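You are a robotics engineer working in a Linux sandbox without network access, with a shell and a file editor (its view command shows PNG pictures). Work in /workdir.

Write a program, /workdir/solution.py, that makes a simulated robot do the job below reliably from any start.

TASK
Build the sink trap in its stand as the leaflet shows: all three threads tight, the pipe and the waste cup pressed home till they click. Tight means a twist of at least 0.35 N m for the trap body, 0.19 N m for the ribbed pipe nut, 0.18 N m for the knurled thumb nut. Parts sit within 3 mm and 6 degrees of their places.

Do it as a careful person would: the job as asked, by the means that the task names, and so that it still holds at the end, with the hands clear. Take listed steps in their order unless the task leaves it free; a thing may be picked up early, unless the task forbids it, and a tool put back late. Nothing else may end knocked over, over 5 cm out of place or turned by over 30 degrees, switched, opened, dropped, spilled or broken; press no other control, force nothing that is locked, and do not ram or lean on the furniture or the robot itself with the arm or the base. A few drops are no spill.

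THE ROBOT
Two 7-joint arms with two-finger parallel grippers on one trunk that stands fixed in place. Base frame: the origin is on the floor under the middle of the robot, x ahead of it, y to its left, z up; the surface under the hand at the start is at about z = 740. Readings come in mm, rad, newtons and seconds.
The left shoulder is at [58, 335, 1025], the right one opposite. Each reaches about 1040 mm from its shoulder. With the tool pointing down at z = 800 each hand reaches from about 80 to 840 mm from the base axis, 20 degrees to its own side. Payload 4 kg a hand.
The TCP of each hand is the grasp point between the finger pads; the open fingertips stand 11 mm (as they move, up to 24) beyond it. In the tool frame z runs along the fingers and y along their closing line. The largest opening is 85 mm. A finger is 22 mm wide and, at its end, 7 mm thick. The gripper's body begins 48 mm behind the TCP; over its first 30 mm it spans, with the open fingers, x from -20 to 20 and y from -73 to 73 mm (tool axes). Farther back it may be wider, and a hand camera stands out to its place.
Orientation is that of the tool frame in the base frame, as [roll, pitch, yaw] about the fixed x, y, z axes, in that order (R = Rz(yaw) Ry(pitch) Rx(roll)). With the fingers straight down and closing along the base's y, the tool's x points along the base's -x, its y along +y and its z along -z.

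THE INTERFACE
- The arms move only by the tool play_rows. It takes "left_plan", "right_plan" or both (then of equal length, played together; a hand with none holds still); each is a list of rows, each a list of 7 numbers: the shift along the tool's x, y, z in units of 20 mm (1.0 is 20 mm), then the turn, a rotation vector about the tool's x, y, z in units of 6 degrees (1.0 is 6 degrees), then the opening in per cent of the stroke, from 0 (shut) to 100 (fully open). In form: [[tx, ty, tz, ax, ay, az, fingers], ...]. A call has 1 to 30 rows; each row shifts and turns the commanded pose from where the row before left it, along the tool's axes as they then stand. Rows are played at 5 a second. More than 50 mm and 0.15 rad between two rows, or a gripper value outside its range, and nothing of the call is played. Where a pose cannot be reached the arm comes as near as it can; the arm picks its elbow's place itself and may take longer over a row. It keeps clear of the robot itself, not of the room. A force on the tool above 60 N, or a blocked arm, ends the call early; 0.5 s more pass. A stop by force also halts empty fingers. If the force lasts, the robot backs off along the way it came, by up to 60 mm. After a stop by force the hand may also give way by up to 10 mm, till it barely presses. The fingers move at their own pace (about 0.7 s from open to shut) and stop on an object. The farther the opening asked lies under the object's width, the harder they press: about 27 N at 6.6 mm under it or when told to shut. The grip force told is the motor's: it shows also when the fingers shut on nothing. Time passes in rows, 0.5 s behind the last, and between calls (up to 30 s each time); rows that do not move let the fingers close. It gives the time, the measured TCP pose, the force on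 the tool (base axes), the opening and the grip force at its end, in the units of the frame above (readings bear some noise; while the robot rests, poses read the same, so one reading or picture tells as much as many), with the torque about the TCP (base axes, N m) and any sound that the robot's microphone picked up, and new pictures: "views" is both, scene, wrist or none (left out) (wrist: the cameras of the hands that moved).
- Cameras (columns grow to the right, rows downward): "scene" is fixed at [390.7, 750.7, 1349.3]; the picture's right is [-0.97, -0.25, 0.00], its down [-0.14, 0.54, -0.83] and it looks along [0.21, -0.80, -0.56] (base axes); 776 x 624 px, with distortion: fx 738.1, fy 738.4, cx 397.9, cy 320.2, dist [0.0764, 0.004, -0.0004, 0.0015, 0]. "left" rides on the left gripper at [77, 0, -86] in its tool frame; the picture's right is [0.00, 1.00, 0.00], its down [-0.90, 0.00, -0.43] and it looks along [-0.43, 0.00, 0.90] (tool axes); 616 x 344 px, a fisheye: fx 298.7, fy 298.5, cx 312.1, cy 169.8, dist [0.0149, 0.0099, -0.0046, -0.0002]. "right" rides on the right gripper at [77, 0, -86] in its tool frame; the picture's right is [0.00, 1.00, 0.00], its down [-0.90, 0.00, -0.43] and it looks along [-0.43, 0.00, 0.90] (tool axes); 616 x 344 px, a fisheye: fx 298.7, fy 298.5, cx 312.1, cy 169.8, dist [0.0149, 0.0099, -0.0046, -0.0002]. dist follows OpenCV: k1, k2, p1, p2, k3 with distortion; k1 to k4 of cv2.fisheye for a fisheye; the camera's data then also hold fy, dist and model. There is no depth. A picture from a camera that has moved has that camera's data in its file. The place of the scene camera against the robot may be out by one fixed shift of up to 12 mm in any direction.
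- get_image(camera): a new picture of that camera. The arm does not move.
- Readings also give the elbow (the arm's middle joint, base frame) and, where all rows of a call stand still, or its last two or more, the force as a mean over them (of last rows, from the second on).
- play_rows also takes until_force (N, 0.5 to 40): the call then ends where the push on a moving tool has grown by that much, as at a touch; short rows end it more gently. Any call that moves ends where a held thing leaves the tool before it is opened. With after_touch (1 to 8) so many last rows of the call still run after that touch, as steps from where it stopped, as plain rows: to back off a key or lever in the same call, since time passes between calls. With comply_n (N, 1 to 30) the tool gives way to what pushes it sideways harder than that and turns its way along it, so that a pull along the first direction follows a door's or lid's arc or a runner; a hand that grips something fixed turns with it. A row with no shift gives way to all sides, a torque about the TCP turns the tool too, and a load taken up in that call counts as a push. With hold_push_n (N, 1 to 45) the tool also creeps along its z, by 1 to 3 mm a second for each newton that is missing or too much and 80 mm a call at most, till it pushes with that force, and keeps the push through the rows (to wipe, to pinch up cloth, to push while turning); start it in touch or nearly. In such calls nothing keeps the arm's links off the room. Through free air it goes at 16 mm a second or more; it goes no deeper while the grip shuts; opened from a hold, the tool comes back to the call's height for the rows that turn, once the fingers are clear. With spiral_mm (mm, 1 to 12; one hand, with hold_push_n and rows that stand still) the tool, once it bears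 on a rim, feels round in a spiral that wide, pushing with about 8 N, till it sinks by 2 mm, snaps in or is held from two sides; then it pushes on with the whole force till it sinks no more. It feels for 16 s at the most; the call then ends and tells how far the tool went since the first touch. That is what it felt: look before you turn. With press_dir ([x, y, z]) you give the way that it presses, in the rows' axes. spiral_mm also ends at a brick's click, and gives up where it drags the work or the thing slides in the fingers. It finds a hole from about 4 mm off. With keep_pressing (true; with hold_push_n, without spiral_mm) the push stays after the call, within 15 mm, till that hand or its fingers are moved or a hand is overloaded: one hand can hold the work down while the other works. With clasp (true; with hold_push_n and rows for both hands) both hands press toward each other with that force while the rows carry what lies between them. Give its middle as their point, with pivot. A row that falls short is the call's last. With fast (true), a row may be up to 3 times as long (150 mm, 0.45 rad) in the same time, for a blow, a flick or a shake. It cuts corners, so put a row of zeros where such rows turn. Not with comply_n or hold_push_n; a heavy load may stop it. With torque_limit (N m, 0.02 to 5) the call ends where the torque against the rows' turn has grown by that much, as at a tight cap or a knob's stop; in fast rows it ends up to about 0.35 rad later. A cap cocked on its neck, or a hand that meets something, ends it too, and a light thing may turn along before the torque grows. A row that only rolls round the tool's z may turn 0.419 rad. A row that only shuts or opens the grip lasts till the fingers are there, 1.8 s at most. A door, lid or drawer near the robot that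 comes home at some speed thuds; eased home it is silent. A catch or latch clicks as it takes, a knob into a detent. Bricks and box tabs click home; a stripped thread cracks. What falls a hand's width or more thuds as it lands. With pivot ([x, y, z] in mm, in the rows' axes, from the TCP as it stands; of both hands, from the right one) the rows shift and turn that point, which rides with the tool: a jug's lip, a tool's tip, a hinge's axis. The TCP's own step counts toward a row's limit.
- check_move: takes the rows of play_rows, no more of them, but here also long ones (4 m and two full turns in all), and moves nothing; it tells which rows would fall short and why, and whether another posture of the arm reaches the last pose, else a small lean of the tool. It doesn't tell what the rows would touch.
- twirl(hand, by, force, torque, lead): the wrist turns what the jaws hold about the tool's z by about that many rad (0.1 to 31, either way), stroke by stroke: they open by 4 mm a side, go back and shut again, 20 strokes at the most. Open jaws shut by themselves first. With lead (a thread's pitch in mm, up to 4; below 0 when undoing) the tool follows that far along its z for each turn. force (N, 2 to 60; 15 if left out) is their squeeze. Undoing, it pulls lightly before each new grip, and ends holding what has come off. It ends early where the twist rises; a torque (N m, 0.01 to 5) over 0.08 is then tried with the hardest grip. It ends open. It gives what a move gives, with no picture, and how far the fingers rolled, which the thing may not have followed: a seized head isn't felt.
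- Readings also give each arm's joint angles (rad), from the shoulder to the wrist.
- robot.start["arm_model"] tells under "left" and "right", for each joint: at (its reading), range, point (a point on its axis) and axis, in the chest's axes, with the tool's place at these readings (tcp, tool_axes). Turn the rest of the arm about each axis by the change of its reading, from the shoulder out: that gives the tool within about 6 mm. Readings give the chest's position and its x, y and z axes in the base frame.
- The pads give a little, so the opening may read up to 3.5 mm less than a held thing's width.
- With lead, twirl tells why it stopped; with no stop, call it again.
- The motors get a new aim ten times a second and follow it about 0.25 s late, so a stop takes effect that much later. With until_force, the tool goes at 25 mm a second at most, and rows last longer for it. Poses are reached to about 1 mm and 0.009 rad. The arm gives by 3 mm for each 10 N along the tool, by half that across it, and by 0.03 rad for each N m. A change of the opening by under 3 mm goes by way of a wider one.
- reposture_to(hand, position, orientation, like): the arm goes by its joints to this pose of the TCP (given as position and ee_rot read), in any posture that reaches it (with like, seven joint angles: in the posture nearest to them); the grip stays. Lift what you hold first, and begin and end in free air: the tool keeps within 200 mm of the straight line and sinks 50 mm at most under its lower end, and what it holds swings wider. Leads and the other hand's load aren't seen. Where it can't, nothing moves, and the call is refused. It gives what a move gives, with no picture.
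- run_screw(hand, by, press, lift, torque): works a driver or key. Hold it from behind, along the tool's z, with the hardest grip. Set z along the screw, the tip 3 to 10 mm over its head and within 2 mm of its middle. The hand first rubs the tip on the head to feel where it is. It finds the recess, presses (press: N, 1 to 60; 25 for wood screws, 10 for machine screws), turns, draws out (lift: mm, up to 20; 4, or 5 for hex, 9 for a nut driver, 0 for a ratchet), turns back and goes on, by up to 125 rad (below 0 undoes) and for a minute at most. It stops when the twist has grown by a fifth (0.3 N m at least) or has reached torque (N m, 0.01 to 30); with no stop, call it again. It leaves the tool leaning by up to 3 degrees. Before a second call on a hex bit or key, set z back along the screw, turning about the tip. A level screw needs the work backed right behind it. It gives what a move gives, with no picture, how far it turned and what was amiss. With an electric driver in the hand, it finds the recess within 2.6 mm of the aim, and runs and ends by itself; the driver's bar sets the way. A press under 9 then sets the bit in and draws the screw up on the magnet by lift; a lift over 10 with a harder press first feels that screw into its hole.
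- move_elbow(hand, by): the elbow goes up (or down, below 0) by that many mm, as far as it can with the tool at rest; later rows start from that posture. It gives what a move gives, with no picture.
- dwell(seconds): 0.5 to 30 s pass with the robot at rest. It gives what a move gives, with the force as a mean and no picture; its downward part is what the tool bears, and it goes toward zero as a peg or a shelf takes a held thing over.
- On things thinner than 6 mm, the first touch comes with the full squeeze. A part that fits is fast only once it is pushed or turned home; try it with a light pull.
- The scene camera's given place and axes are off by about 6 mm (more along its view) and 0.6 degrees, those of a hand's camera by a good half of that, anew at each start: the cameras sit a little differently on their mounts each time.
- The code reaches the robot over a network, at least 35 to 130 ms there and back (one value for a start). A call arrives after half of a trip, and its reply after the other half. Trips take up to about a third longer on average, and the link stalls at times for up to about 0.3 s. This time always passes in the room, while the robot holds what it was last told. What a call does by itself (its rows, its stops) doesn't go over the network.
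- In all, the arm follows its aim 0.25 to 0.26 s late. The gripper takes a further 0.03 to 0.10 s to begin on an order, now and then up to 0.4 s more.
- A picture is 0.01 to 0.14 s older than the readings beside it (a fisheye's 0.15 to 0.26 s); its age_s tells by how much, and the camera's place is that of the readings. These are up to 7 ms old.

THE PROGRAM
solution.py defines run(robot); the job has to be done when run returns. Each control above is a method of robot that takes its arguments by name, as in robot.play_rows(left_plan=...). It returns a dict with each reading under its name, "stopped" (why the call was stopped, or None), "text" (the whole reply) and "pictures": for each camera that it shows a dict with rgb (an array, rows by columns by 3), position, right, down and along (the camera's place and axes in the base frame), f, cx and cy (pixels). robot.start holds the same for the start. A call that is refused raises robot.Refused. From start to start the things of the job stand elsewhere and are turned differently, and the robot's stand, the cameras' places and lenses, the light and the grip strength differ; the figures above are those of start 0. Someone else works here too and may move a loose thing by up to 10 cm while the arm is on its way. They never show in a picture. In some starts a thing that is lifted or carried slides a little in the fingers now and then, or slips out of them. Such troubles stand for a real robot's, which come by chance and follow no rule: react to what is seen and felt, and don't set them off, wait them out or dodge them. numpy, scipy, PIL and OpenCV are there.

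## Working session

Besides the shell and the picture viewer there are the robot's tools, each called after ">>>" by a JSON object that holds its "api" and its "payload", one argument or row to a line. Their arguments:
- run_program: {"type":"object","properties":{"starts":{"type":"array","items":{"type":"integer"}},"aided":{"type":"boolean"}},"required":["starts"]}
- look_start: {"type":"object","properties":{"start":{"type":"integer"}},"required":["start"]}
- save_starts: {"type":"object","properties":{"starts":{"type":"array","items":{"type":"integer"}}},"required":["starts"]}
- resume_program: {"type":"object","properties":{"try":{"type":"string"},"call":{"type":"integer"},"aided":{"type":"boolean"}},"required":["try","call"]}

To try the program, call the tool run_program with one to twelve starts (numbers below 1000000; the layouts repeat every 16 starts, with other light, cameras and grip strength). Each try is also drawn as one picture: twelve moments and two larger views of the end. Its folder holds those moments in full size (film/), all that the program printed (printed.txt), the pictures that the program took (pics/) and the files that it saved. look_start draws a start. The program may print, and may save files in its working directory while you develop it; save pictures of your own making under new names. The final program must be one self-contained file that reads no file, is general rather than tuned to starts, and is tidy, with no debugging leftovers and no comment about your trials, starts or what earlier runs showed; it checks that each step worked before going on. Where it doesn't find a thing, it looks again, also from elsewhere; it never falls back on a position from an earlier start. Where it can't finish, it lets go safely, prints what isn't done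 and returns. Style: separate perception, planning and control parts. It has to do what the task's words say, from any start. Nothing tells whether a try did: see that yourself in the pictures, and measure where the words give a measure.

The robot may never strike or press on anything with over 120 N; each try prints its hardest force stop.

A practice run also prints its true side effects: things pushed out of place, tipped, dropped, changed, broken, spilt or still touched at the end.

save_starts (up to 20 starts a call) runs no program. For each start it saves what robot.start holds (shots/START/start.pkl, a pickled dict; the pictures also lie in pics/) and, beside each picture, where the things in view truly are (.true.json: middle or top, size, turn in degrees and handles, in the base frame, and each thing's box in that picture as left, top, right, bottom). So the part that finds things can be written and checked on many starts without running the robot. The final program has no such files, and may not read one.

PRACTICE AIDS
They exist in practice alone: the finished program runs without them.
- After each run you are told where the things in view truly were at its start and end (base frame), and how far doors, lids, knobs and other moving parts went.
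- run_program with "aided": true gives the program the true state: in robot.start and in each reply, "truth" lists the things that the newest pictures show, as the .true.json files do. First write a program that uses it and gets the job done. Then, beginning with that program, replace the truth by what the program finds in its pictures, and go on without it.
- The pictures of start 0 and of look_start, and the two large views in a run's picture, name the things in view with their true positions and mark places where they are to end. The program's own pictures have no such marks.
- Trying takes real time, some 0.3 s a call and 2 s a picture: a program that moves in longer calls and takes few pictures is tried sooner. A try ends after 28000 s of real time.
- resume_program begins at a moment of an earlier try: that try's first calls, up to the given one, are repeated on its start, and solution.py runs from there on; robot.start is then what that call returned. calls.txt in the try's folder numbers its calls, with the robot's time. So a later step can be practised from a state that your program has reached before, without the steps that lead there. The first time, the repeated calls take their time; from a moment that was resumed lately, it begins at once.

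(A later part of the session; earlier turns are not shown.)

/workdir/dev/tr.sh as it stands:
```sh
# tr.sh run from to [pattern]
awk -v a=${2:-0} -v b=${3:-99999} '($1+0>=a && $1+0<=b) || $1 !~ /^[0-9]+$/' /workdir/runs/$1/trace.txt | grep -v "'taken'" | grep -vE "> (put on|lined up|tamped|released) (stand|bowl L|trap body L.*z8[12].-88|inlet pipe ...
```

View /workdir/w/r1.png

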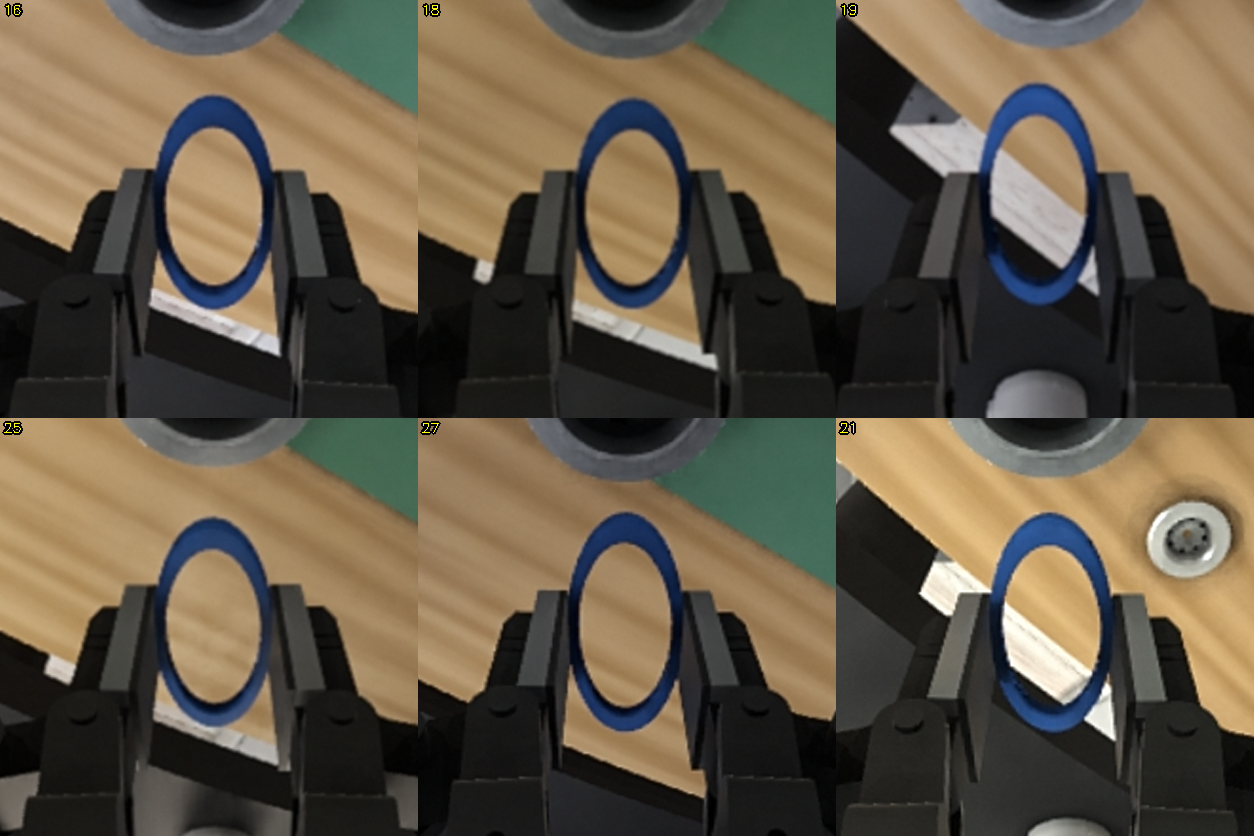

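```bash
cd /workdir && cat dev/base.py | head -120; for r in 005_start11 006_start11 007_start11 008_start5 009_start15 010_start11; do echo "=== $r"; awk '/^def run/{p=1} p' runs/$r/solution.py | head -50; head -c 2500 runs/$r/printed.txt; done
```

```text
import numpy as np, cv2, pickle
from scipy.spatial.transform import Rotation as Rot
np.set_printoptions(precision=2,suppress=True,linewidth=200)
def Rz(a): return Rot.from_rotvec([0,0,np.radians(a)]).as_matrix()
def Ry(a): return Rot.from_rotvec([0,np.radians(a),0]).as_matrix()
def Rx(a): return Rot.from_rotvec([np.radians(a),0,0]).as_matrix()
DOWN=np.diag([-1.,1,-1])
def down(yaw=0,pitch=0): return Rz(yaw)@Ry(-pitch)@DOWN   # pitch>0: fingers lean forward
CAM=np.array([77.,0,-86]); 
def tip(w): return 10.6+57.15*(np.sqrt(1-((w/2-5)/57.15)**2)-0.7546)
class Rig:
    v=False
    def __init__(s,robot):
        s.r=robot; s.last=robot.start; s.truth={}
        s.op={h:(100 if s.last[h+'_opening']>84 else 0 if s.last[h+'_finger_force']>5 else s.last[h+'_opening']/.85) for h in('left','right')}
        s.note(s.last); s.cmd={h:s.pose(h) for h in('left','right')}
    def note(s,rep):
        if 'left_position' in rep: s.last=rep
        tr=rep.get('truth')
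        if tr:
            for t in (tr['things'] if isinstance(tr,dict) else tr): s.truth[t['name']]=t
        return rep
    def pose(s,h):
        return np.array(s.last[h+'_position'],float),Rot.from_euler('xyz',s.last[h+'_ee_rot']).as_matrix()
    def rows(s,p0,R0,p1,R1,op,step=45,astep=8,n=None):
        rv=Rot.from_matrix(R0.T@R1).as_rotvec()
        n=n or max(1,int(np.ceil(max(np.linalg.norm(p1-p0)/step,np.degrees(np.linalg.norm(rv))/astep))))
        out=[]
        for i in range(n):
            R=R0@Rot.from_rotvec(rv*i/n).as_matrix()
            out.append([*map(float,R.T@(p1-p0)/n/20),*map(float,np.degrees(rv)/n/6),float(op)])
        return out
    def play(s,h,rows,**k):
        for i in range(0,len(rows),30):
            rep=s.note(s.r.play_rows(**{h+'_plan':rows[i:i+30]},**k))
            if rep['stopped']: break
        return rep
    def go(s,h,p=None,R=None,op=None,step=45,astep=8,still=0,**k):
        p0,R0=s.cmd[h]
        if op is not None: s.op[h]=op
        p=p0 if p is None else np.array(p,float); R=R0 if R is None else R
        rep=s.play(h,s.rows(p0,R0,p,R,s.op[h],step,astep)+[[0]*6+[s.op[h]]]*still,**k)
        p1,R1=s.pose(h)
        s.err=p1-p
        s.cmd[h]=(p1,R1) if (rep['stopped'] or np.linalg.norm(p1-p)>4 or k.get('hold_push_n') or k.get('comply_n')) else (p,R)
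        if s.v or k or rep['stopped'] or s.extra(rep): print(h[0],'at',p1,'err',p1-p,'rot',np.degrees(Rot.from_matrix(R1@R.T).as_rotvec()),'F',rep[h+'_force'],'M',rep[h+'_moment'],'op',rep[h+'_opening'],rep[h+'_finger_force'],'t',rep['time'],*s.extra(rep))
        return rep
    def extra(s,rep):
        return [l.split('; the commanded')[0].replace('the force on the tool changed by as much as was asked','FORCE') for l in rep['text'].split('\n') if not l.startswith(('left_','right_','chest','time')) and 'joints allow' not in l]
    def grip(s,h,op,n=1):
        s.op[h]=op
        rep=s.play(h,[[0]*6+[op]]*n)
        print(h,'grip',op,'->',rep[h+'_opening'],rep[h+'_finger_force'],'p',s.pose(h)[0],'F',rep[h+'_force'],'M',rep[h+'_moment'],*s.extra(rep)); return rep
    def pic(s,c):
        rep=s.r.get_image(camera=c); s.note(rep); return rep['pictures'][c]
    def look(s,h,target,dist,yaw=0,pitch=0,off=0):
        R=down(yaw,pitch); a=np.radians(25.4-off); al=np.array([-np.sin(a),0,np.cos(a)])
        p=np.array(target,float)-R@(CAM+al*dist)
        s.go(h,p,R,still=2); return s.pic(h)
    def fine(s,h,p,R=None,n=2):
        p=np.array(p,float); R=s.cmd[h][1] if R is None else R
        s.go(h,p,R,still=1)
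        for i in range(n):
            e=p-s.pose(h)[0]
            if np.linalg.norm(e[:2])<.45: break
            s.go(h,s.cmd[h][0]+e*.8,R)
    def show(s,*names):
        for n in names:
            t=s.truth.get(n)
            if t: print('   T',n,t['centre'],t['yaw'],t['tilt'],t['foot_top_z'])
    def c(s,n): return np.array(s.truth[n]['centre'],float)
    def over(s,h,xy,R=None,z=1000,op=None):
        p=s.cmd[h][0]; s.go(h,[p[0],p[1],max(z,p[2])]) if p[2]<z-1 else None
        s.go(h,[xy[0],xy[1],z],R,op=op)
    def pick(s,h,xy,tipz,w,R=None,z=900,sq=0):
        R=down() if R is None else R
        s.over(h,xy,R,z,op=min(100,(w+16)/.85)); s.go(h,[xy[0],xy[1],tipz+tip(w)+25],R); s.fine(h,[xy[0],xy[1],tipz+tip(w)],R); s.grip(h,sq)
        s.go(h,[xy[0],xy[1],z],R)
    def dn(s,h,dz,f,step=2,**k):
        return s.go(h,s.cmd[h][0]-[0,0,dz],step=step,until_force=f,**k)
    def raw(s,h,rows,**k):
        rep=s.play(h,rows,**k); s.cmd[h]=s.pose(h); s.op[h]=rows[-1][6]; s.say(h,rep); return rep
    def say(s,h,rep):
        p,R=s.pose(h); print(h[0],'at',p,'ypr',Rot.from_matrix(R@DOWN).as_euler('zyx',degrees=True),'F',rep[h+'_force'],'M',rep[h+'_moment'],'op',rep[h+'_opening'],rep[h+'_finger_force'],'j7',rep[h+'_joint angles'][6],'t',rep['time'],*s.extra(rep))
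    def tw(s,h,**k):
        rep=s.note(s.r.twirl(hand=h,**k)); s.cmd[h]=s.pose(h); s.op[h]=min(100,rep[h+'_opening']/.85); s.say(h,rep); return rep
    def yawto(s,h,p,y0,y1,pitch=0):
        n=int(abs(y1-y0)//90)+1; p0=s.cmd[h][0]
        for i in range(1,n+1): s.go(h,p0+(np.array(p)-p0)*i/n,down(y0+(y1-y0)*i/n,pitch))
    def ringpick(s,h,n,D,z=900,R=None):
        b=s.c(n); R=down() if R is None else R
        s.over(h,b,R,z,op=(D+10)/.85); s.go(h,[b[0],b[1],790]); s.fine(h,[b[0],b[1],748.7+tip(D*.46)]); s.grip(h,0); s.go(h,[b[0],b[1],z])
    def joints(s,h): print(h,s.last[h+'_joint angles'],s.last[h+'_elbow'])
def side(az,pitch): return down(az+180,-pitch)
def ringrows(w0,ws,dz):
    rows=[]; w=w0
    for w1,d in zip(ws,dz):
        rows.append([0,0,(tip(w)-tip(w1)+d)/20,0,0,0,w1/.85]); w=w1
    return rows
def curve(g,h,name,n,deg,lim,**k):
    for i in range(n):
        rep=g.play(h,[[0,0,0,0,0,deg/6,0]]+[[0]*7]*3,**k); p,R=g.pose(h); g.cmd[h]=(p,R); t=g.truth[name]
        print(' yaw %.1f z %.1f Mz %.2f Fz %.1f left %.2f'%(np.degrees(np.arctan2(-R[1,0],-R[0,0])),p[2],rep[h+'_moment'][2],rep[h+'_force'][2],rep['left_moment'][2]),t['yaw'],t['foot_top_z'],g.truth['trap bowl']['yaw'],rep[h+'_opening'],*g.extra(rep))
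        if abs(rep[h+'_moment'][2])>lim: break
=== 005_start11
def run(robot):
    g=Rig(robot)
    h='left'
    g.go('right',[450,-350,1050])
    g.go(h,[680,250,850],down())
    for op in (100,70,45,0):
        g.go(h,[680,250,747+tip(op*.85)+6],op=op); g.grip(h,op); g.dn(h,12,3,step=1); print(tip(g.last[h+'_opening'])); g.go(h,[680,250,790])
    b=g.c('trap bowl'); S=g.c('trap stand')
    g.pick(h,b,747+38,59)
    g.pic(h)
    g.over(h,S,z=900); g.fine(h,[S[0],S[1],860]); g.pic(h)
    g.dn(h,60,10); g.pic('scene'); g.show('trap bowl','trap stand')
    g.raw(h,[[0]*6+[0]]*3)
    g.raw(h,[[0,0,0,0,0,-.5,0]]*10,torque_limit=.3); g.pic('scene'); g.show('trap bowl','trap stand')
    g.raw(h,[[0,0,0,0,0,0,0]]*10,hold_push_n=30); g.pic('scene'); g.show('trap bowl','trap stand')
    g.raw(h,[[0,0,0,0,0,-.5,0]]*10,torque_limit=.3); g.pic('scene'); g.show('trap bowl','trap stand')
    g.grip(h,90); g.go(h,[S[0],S[1],900]); g.pic(h); g.show('trap bowl','trap stand')
left grip 100 -> 85.1 0.0 p [680.5 251.1 766.8] F [0.5, 0.3, -0.4] M [0.03, 0.04, -0.01]
  stopped: stopped in row 10 (left hand): the force on the tool changed by as much as was asked; the commanded pose now lies on the row's line, as far along as the tool got
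l at [680.  249.3 757.9] err [ 0.  -0.7  5.9] rot [-0.02  0.   -0.03] F [-0.1, -0.1, 0.0] M [-0.02, 0.0, 0.0] op 85.1 0.3 t 7.7 stopped in row 10 (left hand): the force on the tool changed by as much as was asked; the commanded pose now lies on the row's line, as far along as the tool got
10.957321149601528
left grip 70 -> 59.3 0.0 p [681.3 251.4 772.7] F [0.3, -0.1, -0.3] M [-0.02, -0.03, -0.01]
  stopped: stopped in row 9 (left hand): the force on the tool changed by as much as was asked; the commanded pose now lies on the row's line, as far along as the tool got
l at [680.9 249.7 765.8] err [ 0.9  -0.3   5.41] rot [0. 0. 0.] F [0.4, -0.7, -0.2] M [0.0, -0.02, 0.02] op 59.3 0.6 t 12.9 stopped in row 9 (left hand): the force on the tool changed by as much as was asked; the commanded pose now lies on the row's line, as far along as the tool got
19.435253905987054
left grip 45 -> 38.5 0.0 p [678.7 249.6 776. ] F [0.0, -0.8, 0.0] M [0.01, -0.06, 0.0]
  stopped: stopped in row 9 (left hand): the force on the tool changed by as much as was asked; the commanded pose now lies on the row's line, as far along as the tool got
l at [678.3 250.2 769.8] err [-1.7   0.2   5.55] rot [ 0.   -0.11  0.13] F [-0.9, 0.6, 0.1] M [0.03, -0.01, 0.02] op 38.5 0.0 t 17.5 stopped in row 9 (left hand): the force on the tool changed by as much as was asked; the commanded pose now lies on the row's line, as far along as the tool got
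23.219528465926025
left grip 0 -> 0.2 29.8 p [679.5 250.5 777.8] F [0.0, -0.3, 0.1] M [-0.04, -0.02, 0.0]
  stopped: stopped in row 9 (left hand): the force on the tool changed by as much as was asked; the commanded pose now lies on the row's line, as far along as the tool got
l at [680.9 250.5 770.8] err [0.9  0.5  4.99] rot [-0.07 -0.   -0.  ] F [-0.1, 0.8, 0.8] M [0.04, -0.01, -0.02] op 0.2 31.0 t 22.2 stopped in row 9 (left hand): the force on the tool changed by as much as was asked; the commanded pose now lies on the row's line, as far along as the tool got
24.814161280283194
left grip 0 -> 58.5 40.4 p [569.9 226.7 805.4] F [-0.7, 0.3, 1.9] M [-0.02, 0.04, -0.02]
  stopped: stopped in row 22 (left hand): the force on the tool changed by as much as was asked; the commanded pose now lies on the=== 006_start11
def run(robot):
    g=Rig(robot)
    h='left'; g.pic('scene'); g.pic('left')
    S=np.array([526.3,17.3]); b=g.c('bowl seal')
    g.pick(h,b,750,58,sq=58)
    g.pic(h); g.show('bowl seal')
    g.over(h,S,z=900); g.fine(h,[S[0],S[1],829+20+4]); g.pic(h); g.show('bowl seal')
    g.dn(h,25,3,step=1); g.pic(h); g.show('bowl seal')
    g.grip(h,80); g.go(h,[S[0],S[1],900]); g.pic(h); g.show('bowl seal','trap bowl')
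    t=g.truth['trap body']; b=g.c('trap body'); a=np.radians(t['yaw']); b=b[:2]-10.5*np.array([np.cos(a),np.sin(a)])
    R=down(t['yaw']+180)
    g.pick(h,b,747+30,56,R,z=940); g.pic(h); g.show('trap body')
    g.over(h,S,R,z=940); g.fine(h,[S[0],S[1],829+50+5]); g.pic(h); g.show('trap body')
    g.dn(h,25,6,step=1); g.pic(h); g.show('trap body','trap bowl','bowl seal')
    for i in range(4):
        g.raw(h,[[0,0,0,0,0,2,0]]*5,hold_push_n=6); g.pic(h); g.show('trap body','trap bowl')
left grip 58 -> 49.4 0.5 p [654.2 169.4 770.3] F [-0.1, 0.6, 0.8] M [-0.01, 0.02, 0.02]
   T bowl seal [654.0, 173.0, 761.0] -90.0 21 [749.0, 773.0]
l at [528.8  14.3 896.7] err [ 2.5 -3.  -3.3] rot [ 0.61 -0.57  0.5 ] F [0.4, 0.3, 0.2] M [-0.02, 0.03, 0.02] op 49.1 0.0 t 63.6 heard: thud
   T bowl seal [654.0, 125.0, 749.0] 90.0 180 [747.0, 751.0]
l at [525.6  17.2 837.9] err [-1.18 -0.02 10.78] rot [-0.23  0.17 -0.12] F [0.0, 0.4, 1.2] M [-0.05, 0.02, -0.01] op 49.1 0.1 t 69.4 stopped in row 17 (left hand): FORCE
   T bowl seal [654.0, 125.0, 749.0] 90.0 180 [747.0, 751.0]
left grip 80 -> 68.6 0.2 p [525.5  17.2 837.9] F [0.0, 0.1, 0.7] M [0.0, -0.01, 0.0]
   T bowl seal [654.0, 125.0, 749.0] 90.0 180 [747.0, 751.0]
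   T trap bowl [527.0, 17.0, 798.0] 24.0 0 [767.0, 829.0]
left grip 0 -> 57.1 40.3 p [627.8 388.8 796.3] F [-0.1, -0.2, -0.7] M [-0.05, -0.02, 0.02]
   T trap body [625.0, 378.0, 921.0] -116.0 0 [887.0, 956.0]
   T trap body [521.0, 7.0, 869.0] -116.0 0 [835.0, 903.0]
l at [526.4  18.  877. ] err [-0.7   0.54 18.64] rot [-0.21 -0.04 -0.06] F [0.2, 0.2, -0.4] M [0.01, -0.02, 0.03] op 57.1 41.2 t 88.4 stopped in row 12 (left hand): FORCE
   T trap body [522.0, 8.0, 861.0] -116.0 0 [827.0, 896.0]
   T trap bowl [526.0, 17.0, 798.0] 24.0 0 [767.0, 829.0]
   T bowl seal [654.0, 125.0, 749.0] 90.0 180 [747.0, 751.0]
l at [527.   17.2 876.8] ypr [ 4.27  0.15 -0.28] F [-1.6, -1.0, 7.0] M [0.07, 0.08, 0.01] op 57.1 40.7 j7 2.1 t 90.6
   T trap body [516.0, 16.0, 861.0] -176.0 0 [827.0, 895.0]
   T trap bowl [526.0, 17.0, 798.0] -20.0 0 [767.0, 829.0]
l at [526.7  17.3 876.8] ypr [-55.78   0.3   -0.34] F [-1.5, -0.4, 4.6] M [0.05, 0.09, -0.01] op 57.1 40.5 j7 3.028 t 92.7
   T trap body [520.0, 27.0, 861.0] 124.0 0 [827.0, 895.0]
   T trap bowl [526.0, 18.0, 798.0] -77.0 0 [767.0, 829.0]
l at [527.   18.5 879.9] ypr [-75.38   0.46   0.06] F [-0.5, 1.1, 2.5] M [0.31, 0.03, 0.01] op 55.7 37.7 j7 3.087 t 93.9 left hand out of reach, approached as far as the arm can: row 2 (row 2: joint 7 at its end (1 is at the shoulder); short by 0.0 mm and 0.087 rad)
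   T trap body [525.0, 15.0, 885.0] 118.0 5 [847.0, 923.0]
   T trap bowl [529.0, 12.0, 821.0] -90.0 5 [786.0, 855.0]
l at [526.8  18.7 879.6] ypr [-75.32   0.26   0.17] F [-0.3, 0.5, -0.7] M [0.09, 0.02, 0.05] op 55.7 37.1 j7 3.065 t 94.8 left hand out of reach, approached as far as the arm can: row 1 (row 1: joint 7 at its end (1 is at the shoulder); short by 0.0 mm and 0.209 rad)
   T trap body [525.0, 1=== 007_start11
def run(robot):
    g=Rig(robot)
    h='left'; g.pic('left')
    b=g.c('bowl seal')
    g.over(h,b,down(),900,op=84); g.go(h,[b[0],b[1],790]); g.fine(h,[b[0],b[1],749+tip(58)]); g.pic(h)
    for w in (66,62.5,59,55.5,52):
        g.grip(h,w/.85,2); g.pic(h); g.show('bowl seal')
    g.go(h,[b[0],b[1],800],still=2); g.pic(h); g.show('bowl seal'); g.grip(h,0); g.pic(h); g.show('bowl seal')
    h='right'; g.pic(h)
    b=g.c('sink gasket')
    g.over(h,b,down(),900,op=84); g.go(h,[b[0],b[1],790]); g.fine(h,[b[0],b[1],749+tip(58)])
    g.grip(h,0); g.pic(h); g.show('sink gasket')
    g.go(h,[b[0],b[1],800],still=2); g.pic(h); g.show('sink gasket')
left grip 77.64705882352942 -> 66.6 0.1 p [654.6 169.2 768. ] F [-0.2, 0.4, 0.6] M [-0.03, -0.01, -0.02]
   T bowl seal [655.0, 170.0, 756.0] -90.0 0 [754.0, 758.0]
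left grip 73.52941176470588 -> 62.1 0.1 p [654.6 169.2 768. ] F [-1.3, 0.1, -0.2] M [-0.01, 0.02, 0.01]
   T bowl seal [655.0, 170.0, 756.0] -90.0 0 [754.0, 758.0]
left grip 69.41176470588235 -> 59.6 0.0 p [654.6 169.2 768. ] F [0.5, -0.6, -0.1] M [0.0, 0.01, 0.01]
   T bowl seal [655.0, 170.0, 756.0] -90.0 0 [754.0, 758.0]
left grip 65.29411764705883 -> 56.1 0.1 p [654.6 169.2 768. ] F [-0.8, 0.0, -0.4] M [-0.06, 0.0, 0.0]
   T bowl seal [655.0, 169.0, 756.0] -90.0 0 [754.0, 759.0]
left grip 61.1764705882353 -> 52.0 1.1 p [654.6 169.2 768. ] F [0.4, -0.7, 0.5] M [0.02, -0.01, 0.01]
   T bowl seal [655.0, 169.0, 756.0] -90.0 0 [754.0, 759.0]
   T bowl seal [655.0, 170.0, 780.0] -90.0 0 [778.0, 783.0]
left grip 0 -> 0.3 32.0 p [654.7 169.7 800.6] F [0.1, 0.7, -0.4] M [-0.01, 0.0, 0.03]
   T bowl seal [655.0, 169.0, 756.0] -90.0 0 [754.0, 758.0]
right grip 0 -> 26.9 39.5 p [ 600.6 -259.8  770.7] F [-1.2, -0.6, 5.0] M [0.02, 0.01, 0.01]
   T sink gasket [600.0, -260.0, 756.0] -90.0 0 [754.0, 759.0]
   T sink gasket [600.0, -259.0, 785.0] -90.0 0 [782.0, 787.0]
=== 008_start5
def run(robot):
    g=Rig(robot)
    for h,n,D,ws in (('left','bowl seal',58,(54,50,45,38)),('right','pipe seal',39,(36,32,27)),('right','sink gasket',58,(54,50,45))):
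        for w in ws:
            b=g.c(n)
            if b[2]>760 or b[2]<754: print('lost'); break
            g.over(h,b,down(),830,op=(D+12)/.85); g.go(h,[b[0],b[1],790]); g.fine(h,[b[0],b[1],749+tip(w)])
            rep=g.play(h,[[0]*6+[x/.85] for x in np.linspace(D+5,w,4)]+[[0]*6+[w/.85]]); g.op[h]=w/.85
            out=[]
            def m():
                t=g.truth[n]; out.append((round(g.pose(h)[0][2]-t['centre'][2],1),t['tilt']))
            m(); g.go(h,[b[0],b[1],790],step=10); m()
            for i in range(3):
                g.note(robot.dwell(seconds=3)); m()
            g.go(h,[b[0],b[1],880]); m(); g.go(h,[b[0],b[1],790]); m()
            print(n,w,g.last[h+'_opening'],g.last[h+'_finger_force'],[(float(a),b) for a,b in out],g.truth[n]['size'])
            g.pic(h)
            g.go(h,[b[0],b[1],749+tip(w)+.5],step=10); g.grip(h,(D+10)/.85); g.go(h,[b[0],b[1],800])
bowl seal 54 54.3 0.2 [(13.2, 0), (34.3, 1), (34.2, 0), (34.2, 0), (34.2, 0), (125.7, 0), (35.4, 0)] [58.0, 58.0, 4.0]
left grip 80.0 -> 68.3 0.1 p [705.  119.1 769.4] F [-0.4, 0.6, 0.8] M [0.02, -0.06, -0.03]
bowl seal 50 49.7 0.1 [(13.9, 0), (19.8, 0), (34.0, 0), (34.0, 0), (34.0, 0), (124.1, 0), (32.9, 0)] [58.0, 58.0, 4.0]
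left grip 80.0 -> 67.5 0.1 p [705.8 119.5 779.2] F [0.1, 0.3, -0.3] M [0.0, -0.01, 0.0]
bowl seal 45 44.2 0.1 [(15.0, 0), (34.5, 3), (35.1, 0), (35.1, 0), (35.1, 0), (125.3, 0), (35.2, 0)] [58.0, 58.0, 4.0]
left grip 80.0 -> 68.4 0.0 p [706.8 119.3 779.3] F [0.3, 0.3, 0.5] M [0.03, 0.0, 0.04]
bowl seal 38 37.6 0.0 [(15.9, 0), (22.1, 0), (34.7, 0), (34.7, 0), (34.7, 0), (125.7, 0), (34.8, 0)] [58.0, 58.0, 4.0]
left grip 80.0 -> 67.3 0.1 p [706.8 119.9 780.7] F [0.5, -0.3, 0.2] M [-0.02, 0.03, 0.01]
pipe seal 36 36.4 0.0 [(15.5, 0), (17.8, 1), (32.8, 0), (32.8, 0), (32.8, 0), (123.9, 0), (33.7, 0)] [39.0, 39.0, 6.0]
right grip 57.64705882352941 -> 49.2 0.1 p [ 745.7 -190.2  772.6] F [0.4, -0.6, 0.0] M [0.0, -0.03, 0.03]
pipe seal 32 31.6 0.1 [(15.5, 0), (21.8, 1), (33.3, 0), (33.3, 0), (33.3, 0), (122.4, 0), (33.5, 0)] [39.0, 39.0, 6.0]
right grip 57.64705882352941 -> 48.8 0.1 p [ 746.1 -186.   783.3] F [0.2, 0.0, -0.7] M [0.0, 0.01, -0.02]
pipe seal 27 26.8 0.0 [(16.0, 0), (20.8, 0), (32.4, 0), (32.4, 0), (32.4, 0), (122.2, 0), (31.6, 0)] [39.0, 39.0, 6.0]
right grip 57.64705882352941 -> 48.7 0.1 p [ 745.1 -184.9  783.2] F [0.6, -0.5, -0.1] M [0.0, -0.02, 0.02]
sink gasket 54 54.0 0.0 [(13.0, 0), (18.9, 0), (33.6, 0), (33.6, 0), (33.6, 0), (123.8, 0), (34.1, 0)] [58.0, 58.0, 4.0]
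right grip 80.0 -> 68.5 0.1 p [ 650.5 -310.5  769.9] F [-0.2, 0.1, -0.9] M [0.0, 0.0, 0.01]
sink gasket 50 50.1 0.1 [(14.2, 0), (32.2, 16), (33.9, 0), (33.9, 0), (33.9, 0), (123.5, 0), (34.8, 0)] [58.0, 58.0, 4.0]
right grip 80.0 -> 68.0 0.1 p [ 650.6 -311.6  779.4] F [0.4, -0.9, -0.2] M [-0.04, 0.0, -0.01]
sink gasket 45 45.7 0.0 [(14.7, 0), (18.6, 1), (33.4, 0), (33.4, 0), (33.4, 0), (123.2, 0), (33.0, 0)] [58.0, 58.0, 4.0]
right grip 80.0 -> 67.9 0.1 p [ 650.6 -311.   774.2] F [-1.0, 0.0, 0.4] M [-0.01, -0.04, 0.02]
=== 009_start15
def run(robot):
    g=Rig(robot)
    for h,n,D in (('left','bowl seal',58),('right','pipe seal',39),('right','sink gasket',58)):
        for mode in ('squash','pinch'):
            b=g.c(n)
            if b[2]>760 or b[2]<754: print('lost'); break
            if mode=='pinch': b[1]+=D/2-2.5
            w0=D+12 if mode=='squash' else 14
            g.over(h,b,down(),830,op=w0/.85); g.go(h,[b[0],b[1],790]); g.fine(h,[b[0],b[1],748.5+tip(D*.46 if mode=='squash' else 4)])
            g.grip(h,0)
            out=[]
            def m():
                t=g.truth[n]; out.append((round(g.pose(h)[0][2]-t['centre'][2],1),t['tilt']))
            m(); g.go(h,[b[0],b[1],790],step=10); m(); g.pic(h)
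            for i in range(3):
                g.note(robot.dwell(seconds=3)); m()
            g.go(h,[b[0],b[1],880]); m(); g.go(h,[b[0],b[1],790]); m()
            print(n,mode,g.last[h+'_opening'],g.last[h+'_finger_force'],[(float(a),b) for a,b in out],g.truth[n]['centre'])
            g.pic(h)
            g.go(h,[b[0],b[1],749+tip(20)+.5],step=10); g.grip(h,w0/.85); g.go(h,[b[0],b[1],800])
left grip 0 -> 26.3 33.4 p [655.9 119.4 774.5] F [-0.2, 0.1, 3.6] M [0.01, 0.12, 0.02]
bowl seal squash 26.3 33.6 [(17.5, 4), (17.1, 4), (17.9, 4), (17.9, 4), (17.9, 4), (17.7, 4), (17.9, 4)] [654.0, 119.0, 771.0]
left grip 82.3529411764706 -> 70.2 0.1 p [654.8 119.3 773.5] F [-0.5, 0.4, 0.2] M [-0.01, 0.02, 0.0]
left grip 0 -> 6.4 34.2 p [654.6 147.4 773.9] F [-0.2, -0.3, -0.3] M [0.0, -0.01, 0.01]
bowl seal pinch 6.4 34.1 [(16.9, 5), (17.3, 5), (17.1, 5), (17.1, 5), (17.1, 5), (17.0, 5), (16.5, 5)] [656.0, 121.0, 775.0]
left grip 16.47058823529412 -> 13.8 0.0 p [655.3 146.3 774. ] F [-0.4, -0.6, -0.1] M [0.02, -0.02, 0.02]
right grip 0 -> 17.9 34.3 p [ 695.1 -190.1  774.7] F [0.1, 0.2, 1.2] M [-0.01, 0.01, 0.01]
pipe seal squash 17.9 34.8 [(17.7, 0), (18.0, 0), (17.5, 0), (17.5, 0), (17.5, 0), (17.9, 0), (17.9, 0)] [696.0, -189.0, 773.0]
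right grip 60.0 -> 50.7 0.0 p [ 694.8 -189.3  773.8] F [-0.2, 0.5, -0.4] M [-0.01, 0.02, -0.01]
right grip 0 -> 6.6 34.4 p [ 696.  -175.9  777.8] F [-4.9, -5.3, 17.8] M [-0.25, 0.13, 0.01]
pipe seal pinch 6.6 34.8 [(19.8, 1), (20.7, 1), (20.8, 1), (20.8, 1), (20.8, 1), (20.4, 1), (20.3, 1)] [694.0, -189.0, 768.0]
right grip 16.47058823529412 -> 13.7 0.2 p [ 694.7 -172.3  777.9] F [-0.5, 1.7, 2.1] M [0.01, -0.01, -0.01]
right grip 0 -> 26.6 31.9 p [ 600.4 -310.1  775. ] F [0.9, -0.4, 2.8] M [-0.03, 0.01, 0.03]
sink gasket squash 26.6 32.1 [(19.0, 2), (18.1, 2), (18.9, 2), (18.9, 2), (18.9, 2), (18.4, 2), (17.9, 2)] [601.0, -310.0, 771.0]
right grip 82.3529411764706 -> 71.0 0.2 p [ 600.3 -310.1  773.4] F [0.2, 0.4, -0.6] M [-0.01, 0.01, 0.02]
right grip 0 -> 8.7 35.0 p [ 600.2 -284.   773.3] F [0.3, 0.6, 0.1] M [-0.02, -0.01, 0.02]
sink gasket pinch 8.7 34.9 [(16.3, 3), (17.2, 3), (17.3, 3), (17.3, 3), (17.3, 3), (17.1, 3), (16.5, 3)] [599.0, -309.0, 773.0]
right grip 16.47058823529412 -> 14.6 0.0 p [ 599.5 -283.6  773.3] F [0.1, -0.4, -0.2] M [-0.03, -0.03, 0.02]
=== 010_start11
def run(robot):
    g=Rig(robot)
    h='left'; g.pic('scene')
    S=np.array([526.5,17.3])
    g.ringpick(h,'bowl seal',58); g.pic(h); g.show('bowl seal')
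    g.over(h,S,z=900); g.fine(h,[S[0],S[1],829+24+1.5]); g.pic(h); g.show('bowl seal')
    g.raw(h,[[0,0,.1,0,0,0,67],[0,0,.1,0,0,0,67],[0,0,.15,0,0,0,67],[0,0,.15,0,0,0,67]]); g.pic(h); g.show('bowl seal')
    g.grip(h,80); g.go(h,[S[0],S[1],900]); g.pic(h); g.show('bowl seal','trap bowl')
    t=g.truth['trap body']; b=g.c('trap body'); a=np.radians(t['yaw']); b=b[:2]-10.5*np.array([np.cos(a),np.sin(a)])
    R=down(t['yaw']+180)
    g.pick(h,b,747+30,56,R,z=940)
    h='right'; az=55
    g.go(h,[450,-200,980],op=100); g.yawto(h,[450,-200,980],0,az+180); g.joints(h)
    R=side(az,78); d=R[:,2]; P=np.array([S[0],S[1],805.])
    g.go(h,P-d*90+[0,0,100],R); g.joints(h)
    g.go(h,P-d*90,R); g.joints(h); g.pic(h); g.go(h,P-d*40); g.fine(h,P-d*8); g.pic(h); g.grip(h,0); g.joints(h); g.pic('scene'); g.show('bowl seal','trap bowl','trap stand')
    h='left'; R=down(az+30)
    g.over(h,S,R,z=940); g.fine(h,[S[0],S[1],829+50+5]); g.pic(h); g.show('trap body')
    g.dn(h,25,6,step=1); g.pic('scene'); g.pic('right'); g.show('trap body','trap bowl','bowl seal')
left grip 0 -> 26.4 41.2 p [654.9 169.8 773.4] F [-0.7, -0.3, 0.4] M [-0.01, 0.03, 0.03]
   T bowl seal [652.0, 170.0, 881.0] -90.0 0 [879.0, 884.0]
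   T bowl seal [527.0, 17.0, 836.0] -90.0 0 [833.0, 838.0]
l at [526.2  16.6 842.3] ypr [ 0.03 -0.11  0.02] F [-0.1, 0.7, 0.4] M [0.01, -0.01, -0.02] op 57.2 0.0 j7 2.145 t 66.5
   T bowl seal [528.0, 12.0, 827.0] -83.0 18 [815.0, 840.0]
left grip 80 -> 68.0 0.1 p [526.2  16.6 842.4] F [-0.9, 0.5, -0.3] M [-0.01, 0.01, 0.0]
   T bowl seal [528.0, 12.0, 827.0] -83.0 18 [815.0, 839.0]
   T trap bowl [526.0, 17.0, 798.0] 23.0 0 [767.0, 829.0]
left grip 0 -> 56.9 40.0 p [628.4 389.4 796. ] F [0.2, -0.5, 0.3] M [-0.04, -0.01, -0.02]
r at [ 449.1 -199.8  980.1] err [-0.9  0.2  0.1] rot [  0.16  -0.02 -74.36] F [-0.3, -0.2, 0.0] M [0.01, 0.04, -0.02] op 84.9 0.0 t 84.5 right hand out of reach, approached as far as the arm can: row 1 (row 1: joint 6, 7 at its end (1 is at the shoulder); short by 1.0 mm and 0.07 rad)
r at [ 447.8 -199.2  979.7] err [-2.2  0.8 -0.3] rot [   0.12   -0.04 -152.12] F [-0.2, 0.5, 0.3] M [0.0, 0.01, -0.01] op 84.9 0.0 t 85.3 right hand out of reach, approached as far as the arm can: row 1 (row 1: joint 6, 7 at its end (1 is at the shoulder); short by 1.0 mm and 0.14 rad)
right [-0.33, 1.307, -2.11, 1.695, 1.204, 2.049, 3.06] [439.2, -474.6, 1139.7]
r at [ 447.4 -201.8  978.5] err [ -28.61 -146.99   54.79] rot [  36.05   93.21 -122.63] F [0.0, -1.0, -0.6] M [0.01, 0.02, 0.01] op 84.9 0.0 t 86.0 right hand out of reach, approached as far as the arm can: row 1 (row 1: joint 6, 7 at its end (1 is at the shoulder); short by 14.0 mm and 0.105 rad)
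right [-0.323, 1.302, -2.096, 1.691, 1.203, 2.059, 3.06] [437.6, -471.8, 1141.8]
r at [ 446.5 -198.5  975.8] err [ -29.51 -143.69  152.09] rot [  36.44   91.44 -121.37] F [0.8, 0.3, 0.0] M [0.01, -0.03, -0.01] op 84.9 0.1 t 86.8 right hand out of reach, approached as far as the arm can: row 1 (row 1: joint 6, 7 at its end (1 is at the shoulder); short by 8.0 mm and 0.105 rad)
right [-0.314, 1.297, -2.087, 1.717, 1.218, 2.053, 3.054] [439.9, -466.7, 1143.3]
r at [493.8 -37.1 833.8] err [-10.26 -22.35  20.48] rot [ 0.17 -0.02 -0.11] F [-1.0, -0.2, -0.6] M [-0.02, 0.0, -0.03] op 84.9 0.0 t 88.9 right hand out of reach, approached as far as the arm can: row 6 (row 6: joint 6, 7 at its end (1 is at the shoulder); short by 32.0 mm and 0.017 rad)
r at [498.5 -31.6 828.6] err [-23.51 -42.49  21.94] rot [-0.06  0.01 -0.97] F [-0.3, -0.6, -0.4] M [0.02, 0.0, -0.02
```

```bash
cd /workdir && for s in 18 20; do echo "=== $s"; W=200 sh dev/tr.sh 034_start$s 0 9999 | grep -vE "elbow|found" | grep -B7 -A12 -E "PRINT.*(stand|pipe|bowl) left" | head -60; done; grep -E "^ *(46[5-9]|470)" runs/034_start18/calls.txt | cut -c1-400;  grep -E "^ *(36[4-7])" runs/034_start19/calls.txt | cut -c1-400
```

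```text
=== 18
 140 #61 grasp stand ('right', P([458.5 -222.9 795.4] y-180 l[2. 1.]), 0, 42)
 144 #65 again stand L([461.1 -188.5 742.4] t3.8 y70) a2611 s0.07 e0.53
 144 #65 > close stand L([461.1 -188.5 742.4] t3.8 y70) err [0.8 -1. -1.6] T(459 -188 z739-792 t3 y70)
 152 #69 gripped stand 15.6 38.8 [-0.1 0.4 -0.2] [0.5 2.1 0.4]
 152 #70 > lifted stand L([463. -188. 778.8] t3.9 y70) err [-0.4 9.6 34.8] T(462 -198 z740-792 t2 y66)
 152 #70 set down stand P([571.8 -32.1 797.2] y-160 l[0. 0.])
 154 #71 ! ['stopped in row 3 (right hand): the held thing left the tool; the commanded pose is now the measured one']
 154 #71 PRINT While trying to set up the stand: the stand left the fingers.
 163 #77 == set up the stand
 186 #91 > located stand L([462.5 -199.6 745.9] t1.7 y66) err [0.9 -1.9 1.8] T(461 -198 z739-792 t3 y66)
 186 #91 site [560. 0. 747.] 105.0 []
 186 #91 grasp stand ('right', P([469.9 -233. 796.3] y-165 l[2. 1.]), 0, 42)
 193 #95 again stand L([463.5 -198.9 742.6] t3.8 y66) a7173 s0.18 e0.52
 193 #95 > close stand L([463.5 -198.9 742.6] t3.8 y66) err [1. -1.1 -1.4] T(461 -198 z739-792 t3 y66)
 200 #99 gripped stand 15.3 39.1 [-0.1 0.7 0.2] [-0.3 1.4 0.3]
 201 #100 > lifted stand L([462.7 -200.3 775.4] t3.8 y66) err [0.2 0.6 -1.6] T(461 -201 z773-825 t2 y66)
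 201 #100 set down stand P([581.5 -26.2 797.8] y-141 l[0. 0.])
 203 #102 in hand stand [-0.3 0.7 0.9] [-0.6 -2.3 -0.1] edges 0.42 -> 0.42
 203 #102 set down stand P([580. -27.1 798.4] y-141 l[1. 2.])
 208 #104 touched [-0.3 0. -1.2]
--
 492 #260 == put on the inlet pipe
 492 #260 grasp inlet pipe ('left', P([770.5 133.6 820.9] y165 l[6. -2.]), 6, 47)
 501 #265 again inlet pipe L([771.9 133.4 746.2] t0.3 y0) a1191 s0.28 e0.73
 501 #265 > close inlet pipe L([772.1 133.6 747.] t0.1 y0) err [1.1 -0.3 -0.] T(771 134 z747-825 t0 y50)
 508 #270 gripped inlet pipe 31.2 39.1 [-0.5 -0. 0.5] [0.1 -0.1 -0.9]
 509 #271 > lifted inlet pipe L([771.5 133.1 780.2] t0.1 y-0) err [1.5 -0.8 0.2] T(770 134 z780-858 t0 y50)
 512 #272 ! ['heard: thud', 'stopped in row 10 (left hand): the held thing left the tool; the commanded pose is now the measured one']
 512 #272 PRINT While trying to put on the inlet pipe: the inlet pipe left the fingers.
 522 #278 == put on the inlet pipe
 546 #292 > located inlet pipe L([673. 142.8 747.9] t0.9 y0) err [1.1 -1.6 0.9] T(672 145 z747-825 t0 y53)
 546 #292 grasp inlet pipe ('left', P([673.2 143.9 819.7] y165 l[-0. -1.]), 0, 47)
 553 #296 again inlet pipe L([672.6 143.8 745.4] t0.3 y-0) a1048 s0.21 e0.72
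 553 #296 > close inlet pipe L([673.1 143.8 746.9] t0.0 y-0) err [1.1 -1.2 -0.1] T(672 145 z747-825 t0 y53)
 560 #300 gripped inlet pipe 31.0 38.7 [-0.1 -0.2 0.4] [0.3 -1. 0.8]
 560 #301 > lifted inlet pipe L([672.3 142.9 781.] t0.4 y-0) err [1.1 -1. 0.] T(671 144 z781-859 t1 y53)
 563 #303 in hand inlet pipe [-0.1 -0.2 0.3] [-0.1 -0.1 0.] edges 0.57 -> 0.57
 563 #303 upright trap body [-0.1 0.1 -0.1] yaw 0.5 edges 0.72/245
 563 #303 > tower trap body L([560.8 -1.5 821.] t0.0 y90) err [0.8 0. 0.] T(560 -2 z821-889 t0 y90)
 569 #308 > lined up inlet pipe L([560.5 -1.4 895.1] t0.4 y-15) err [0.6 -0.7 -0.9] T(560 -1 z895-974 t1 y39)
 574 #309 ! ['heard: snap']
=== 20
 231 #109 > located bowl L([721.6 23.4 745.7] t0.2 y0) err [-0.4 -1.5 -1.3] T(722 25 z747-809 t0 y9)
 231 #109 grasp bowl ('left', P([720.7 24. 803.] y150 l[5. -3.]), 6, 75)
 240 #114 again bowl L([721.3 23.7 746.5] t0.2 y0) a2583 s0.29 e0.67
 240 #114 > close bowl L([721.5 23.6 746.9] t0.0 y0) err [-0.4 -1.4 -0.1] T(722 25 z747-809 t0 y9)
 250 #121 gripped bowl 58.6 43.6 [0.2 0.4 0.2] [-0.4 0.1 0.6]
 251 #122 > lifted bowl L([719.1 23.6 781.3] t0.2 y0) err [0.3 -0.4 0.3] T(719 24 z781-843 t0 y8)
 254 #123 ! ['stopped in row 8 (left hand): the held thing left the tool; the commanded pose is now the measured one']
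 254 #123 PRINT While trying to put on the bowl: the bowl left the fingers.
 263 #129 == put on the bowl
 283 #142 > located bowl L([713.8 33.7 746.7] t0.4 y-0) err [-1. -2.3 -0.3] T(715 36 z747-809 t0 y12)
 283 #142 grasp bowl ('left', P([713.7 33.9 804.1] y150 l[2. -1.]), 3, 75)
 290 #146 again bowl L([714.3 34.6 746.4] t0.0 y-0) a2644 s0.30 e0.66
 290 #146 > close bowl L([714.5 34.5 746.9] t0.0 y-0) err [-0.5 -1.5 -0.1] T(715 36 z747-809 t0 y12)
 299 #151 gripped bowl 58.6 43.7 [-0.4 0.4 0.3] [0.7 0.7 -0.1]
 300 #152 > lifted bowl L([714. 34.2 782.2] t0.3 y0) err [0.9 -0.8 0.2] T(713 35 z782-844 t0 y12)
 303 #154 in hand bowl [-0.1 0.9 0.] [0. 0.4 0.] edges 0.62 -> 0.62
 303 #154 upright stand [0.4 -1.2 -0.5] yaw -0.8 edges 0.57/316
 303 #154 > tower stand L([560.4 -1. 747.] t0.0 y89) err [-0.6 -1. 0.] T(561 0 z747-791 t0 y89)
 311 #158 first touch [-0.1 0.4 0.3] [1. -0.6 0.3] []
 311 #158 inserted bowl gap 0.3 [1. -0.6 0.3] []
465 865.7 s play_rows
466 866.8 s play_rows
467 867.7 s play_rows
468 869.2 s play_rows
469 871.8 s dwell
470 872.8 s play_rows
364 728.0 s play_rows
365 729.0 s play_rows
366 730.4 s play_rows
367 733.1 s dwell
```

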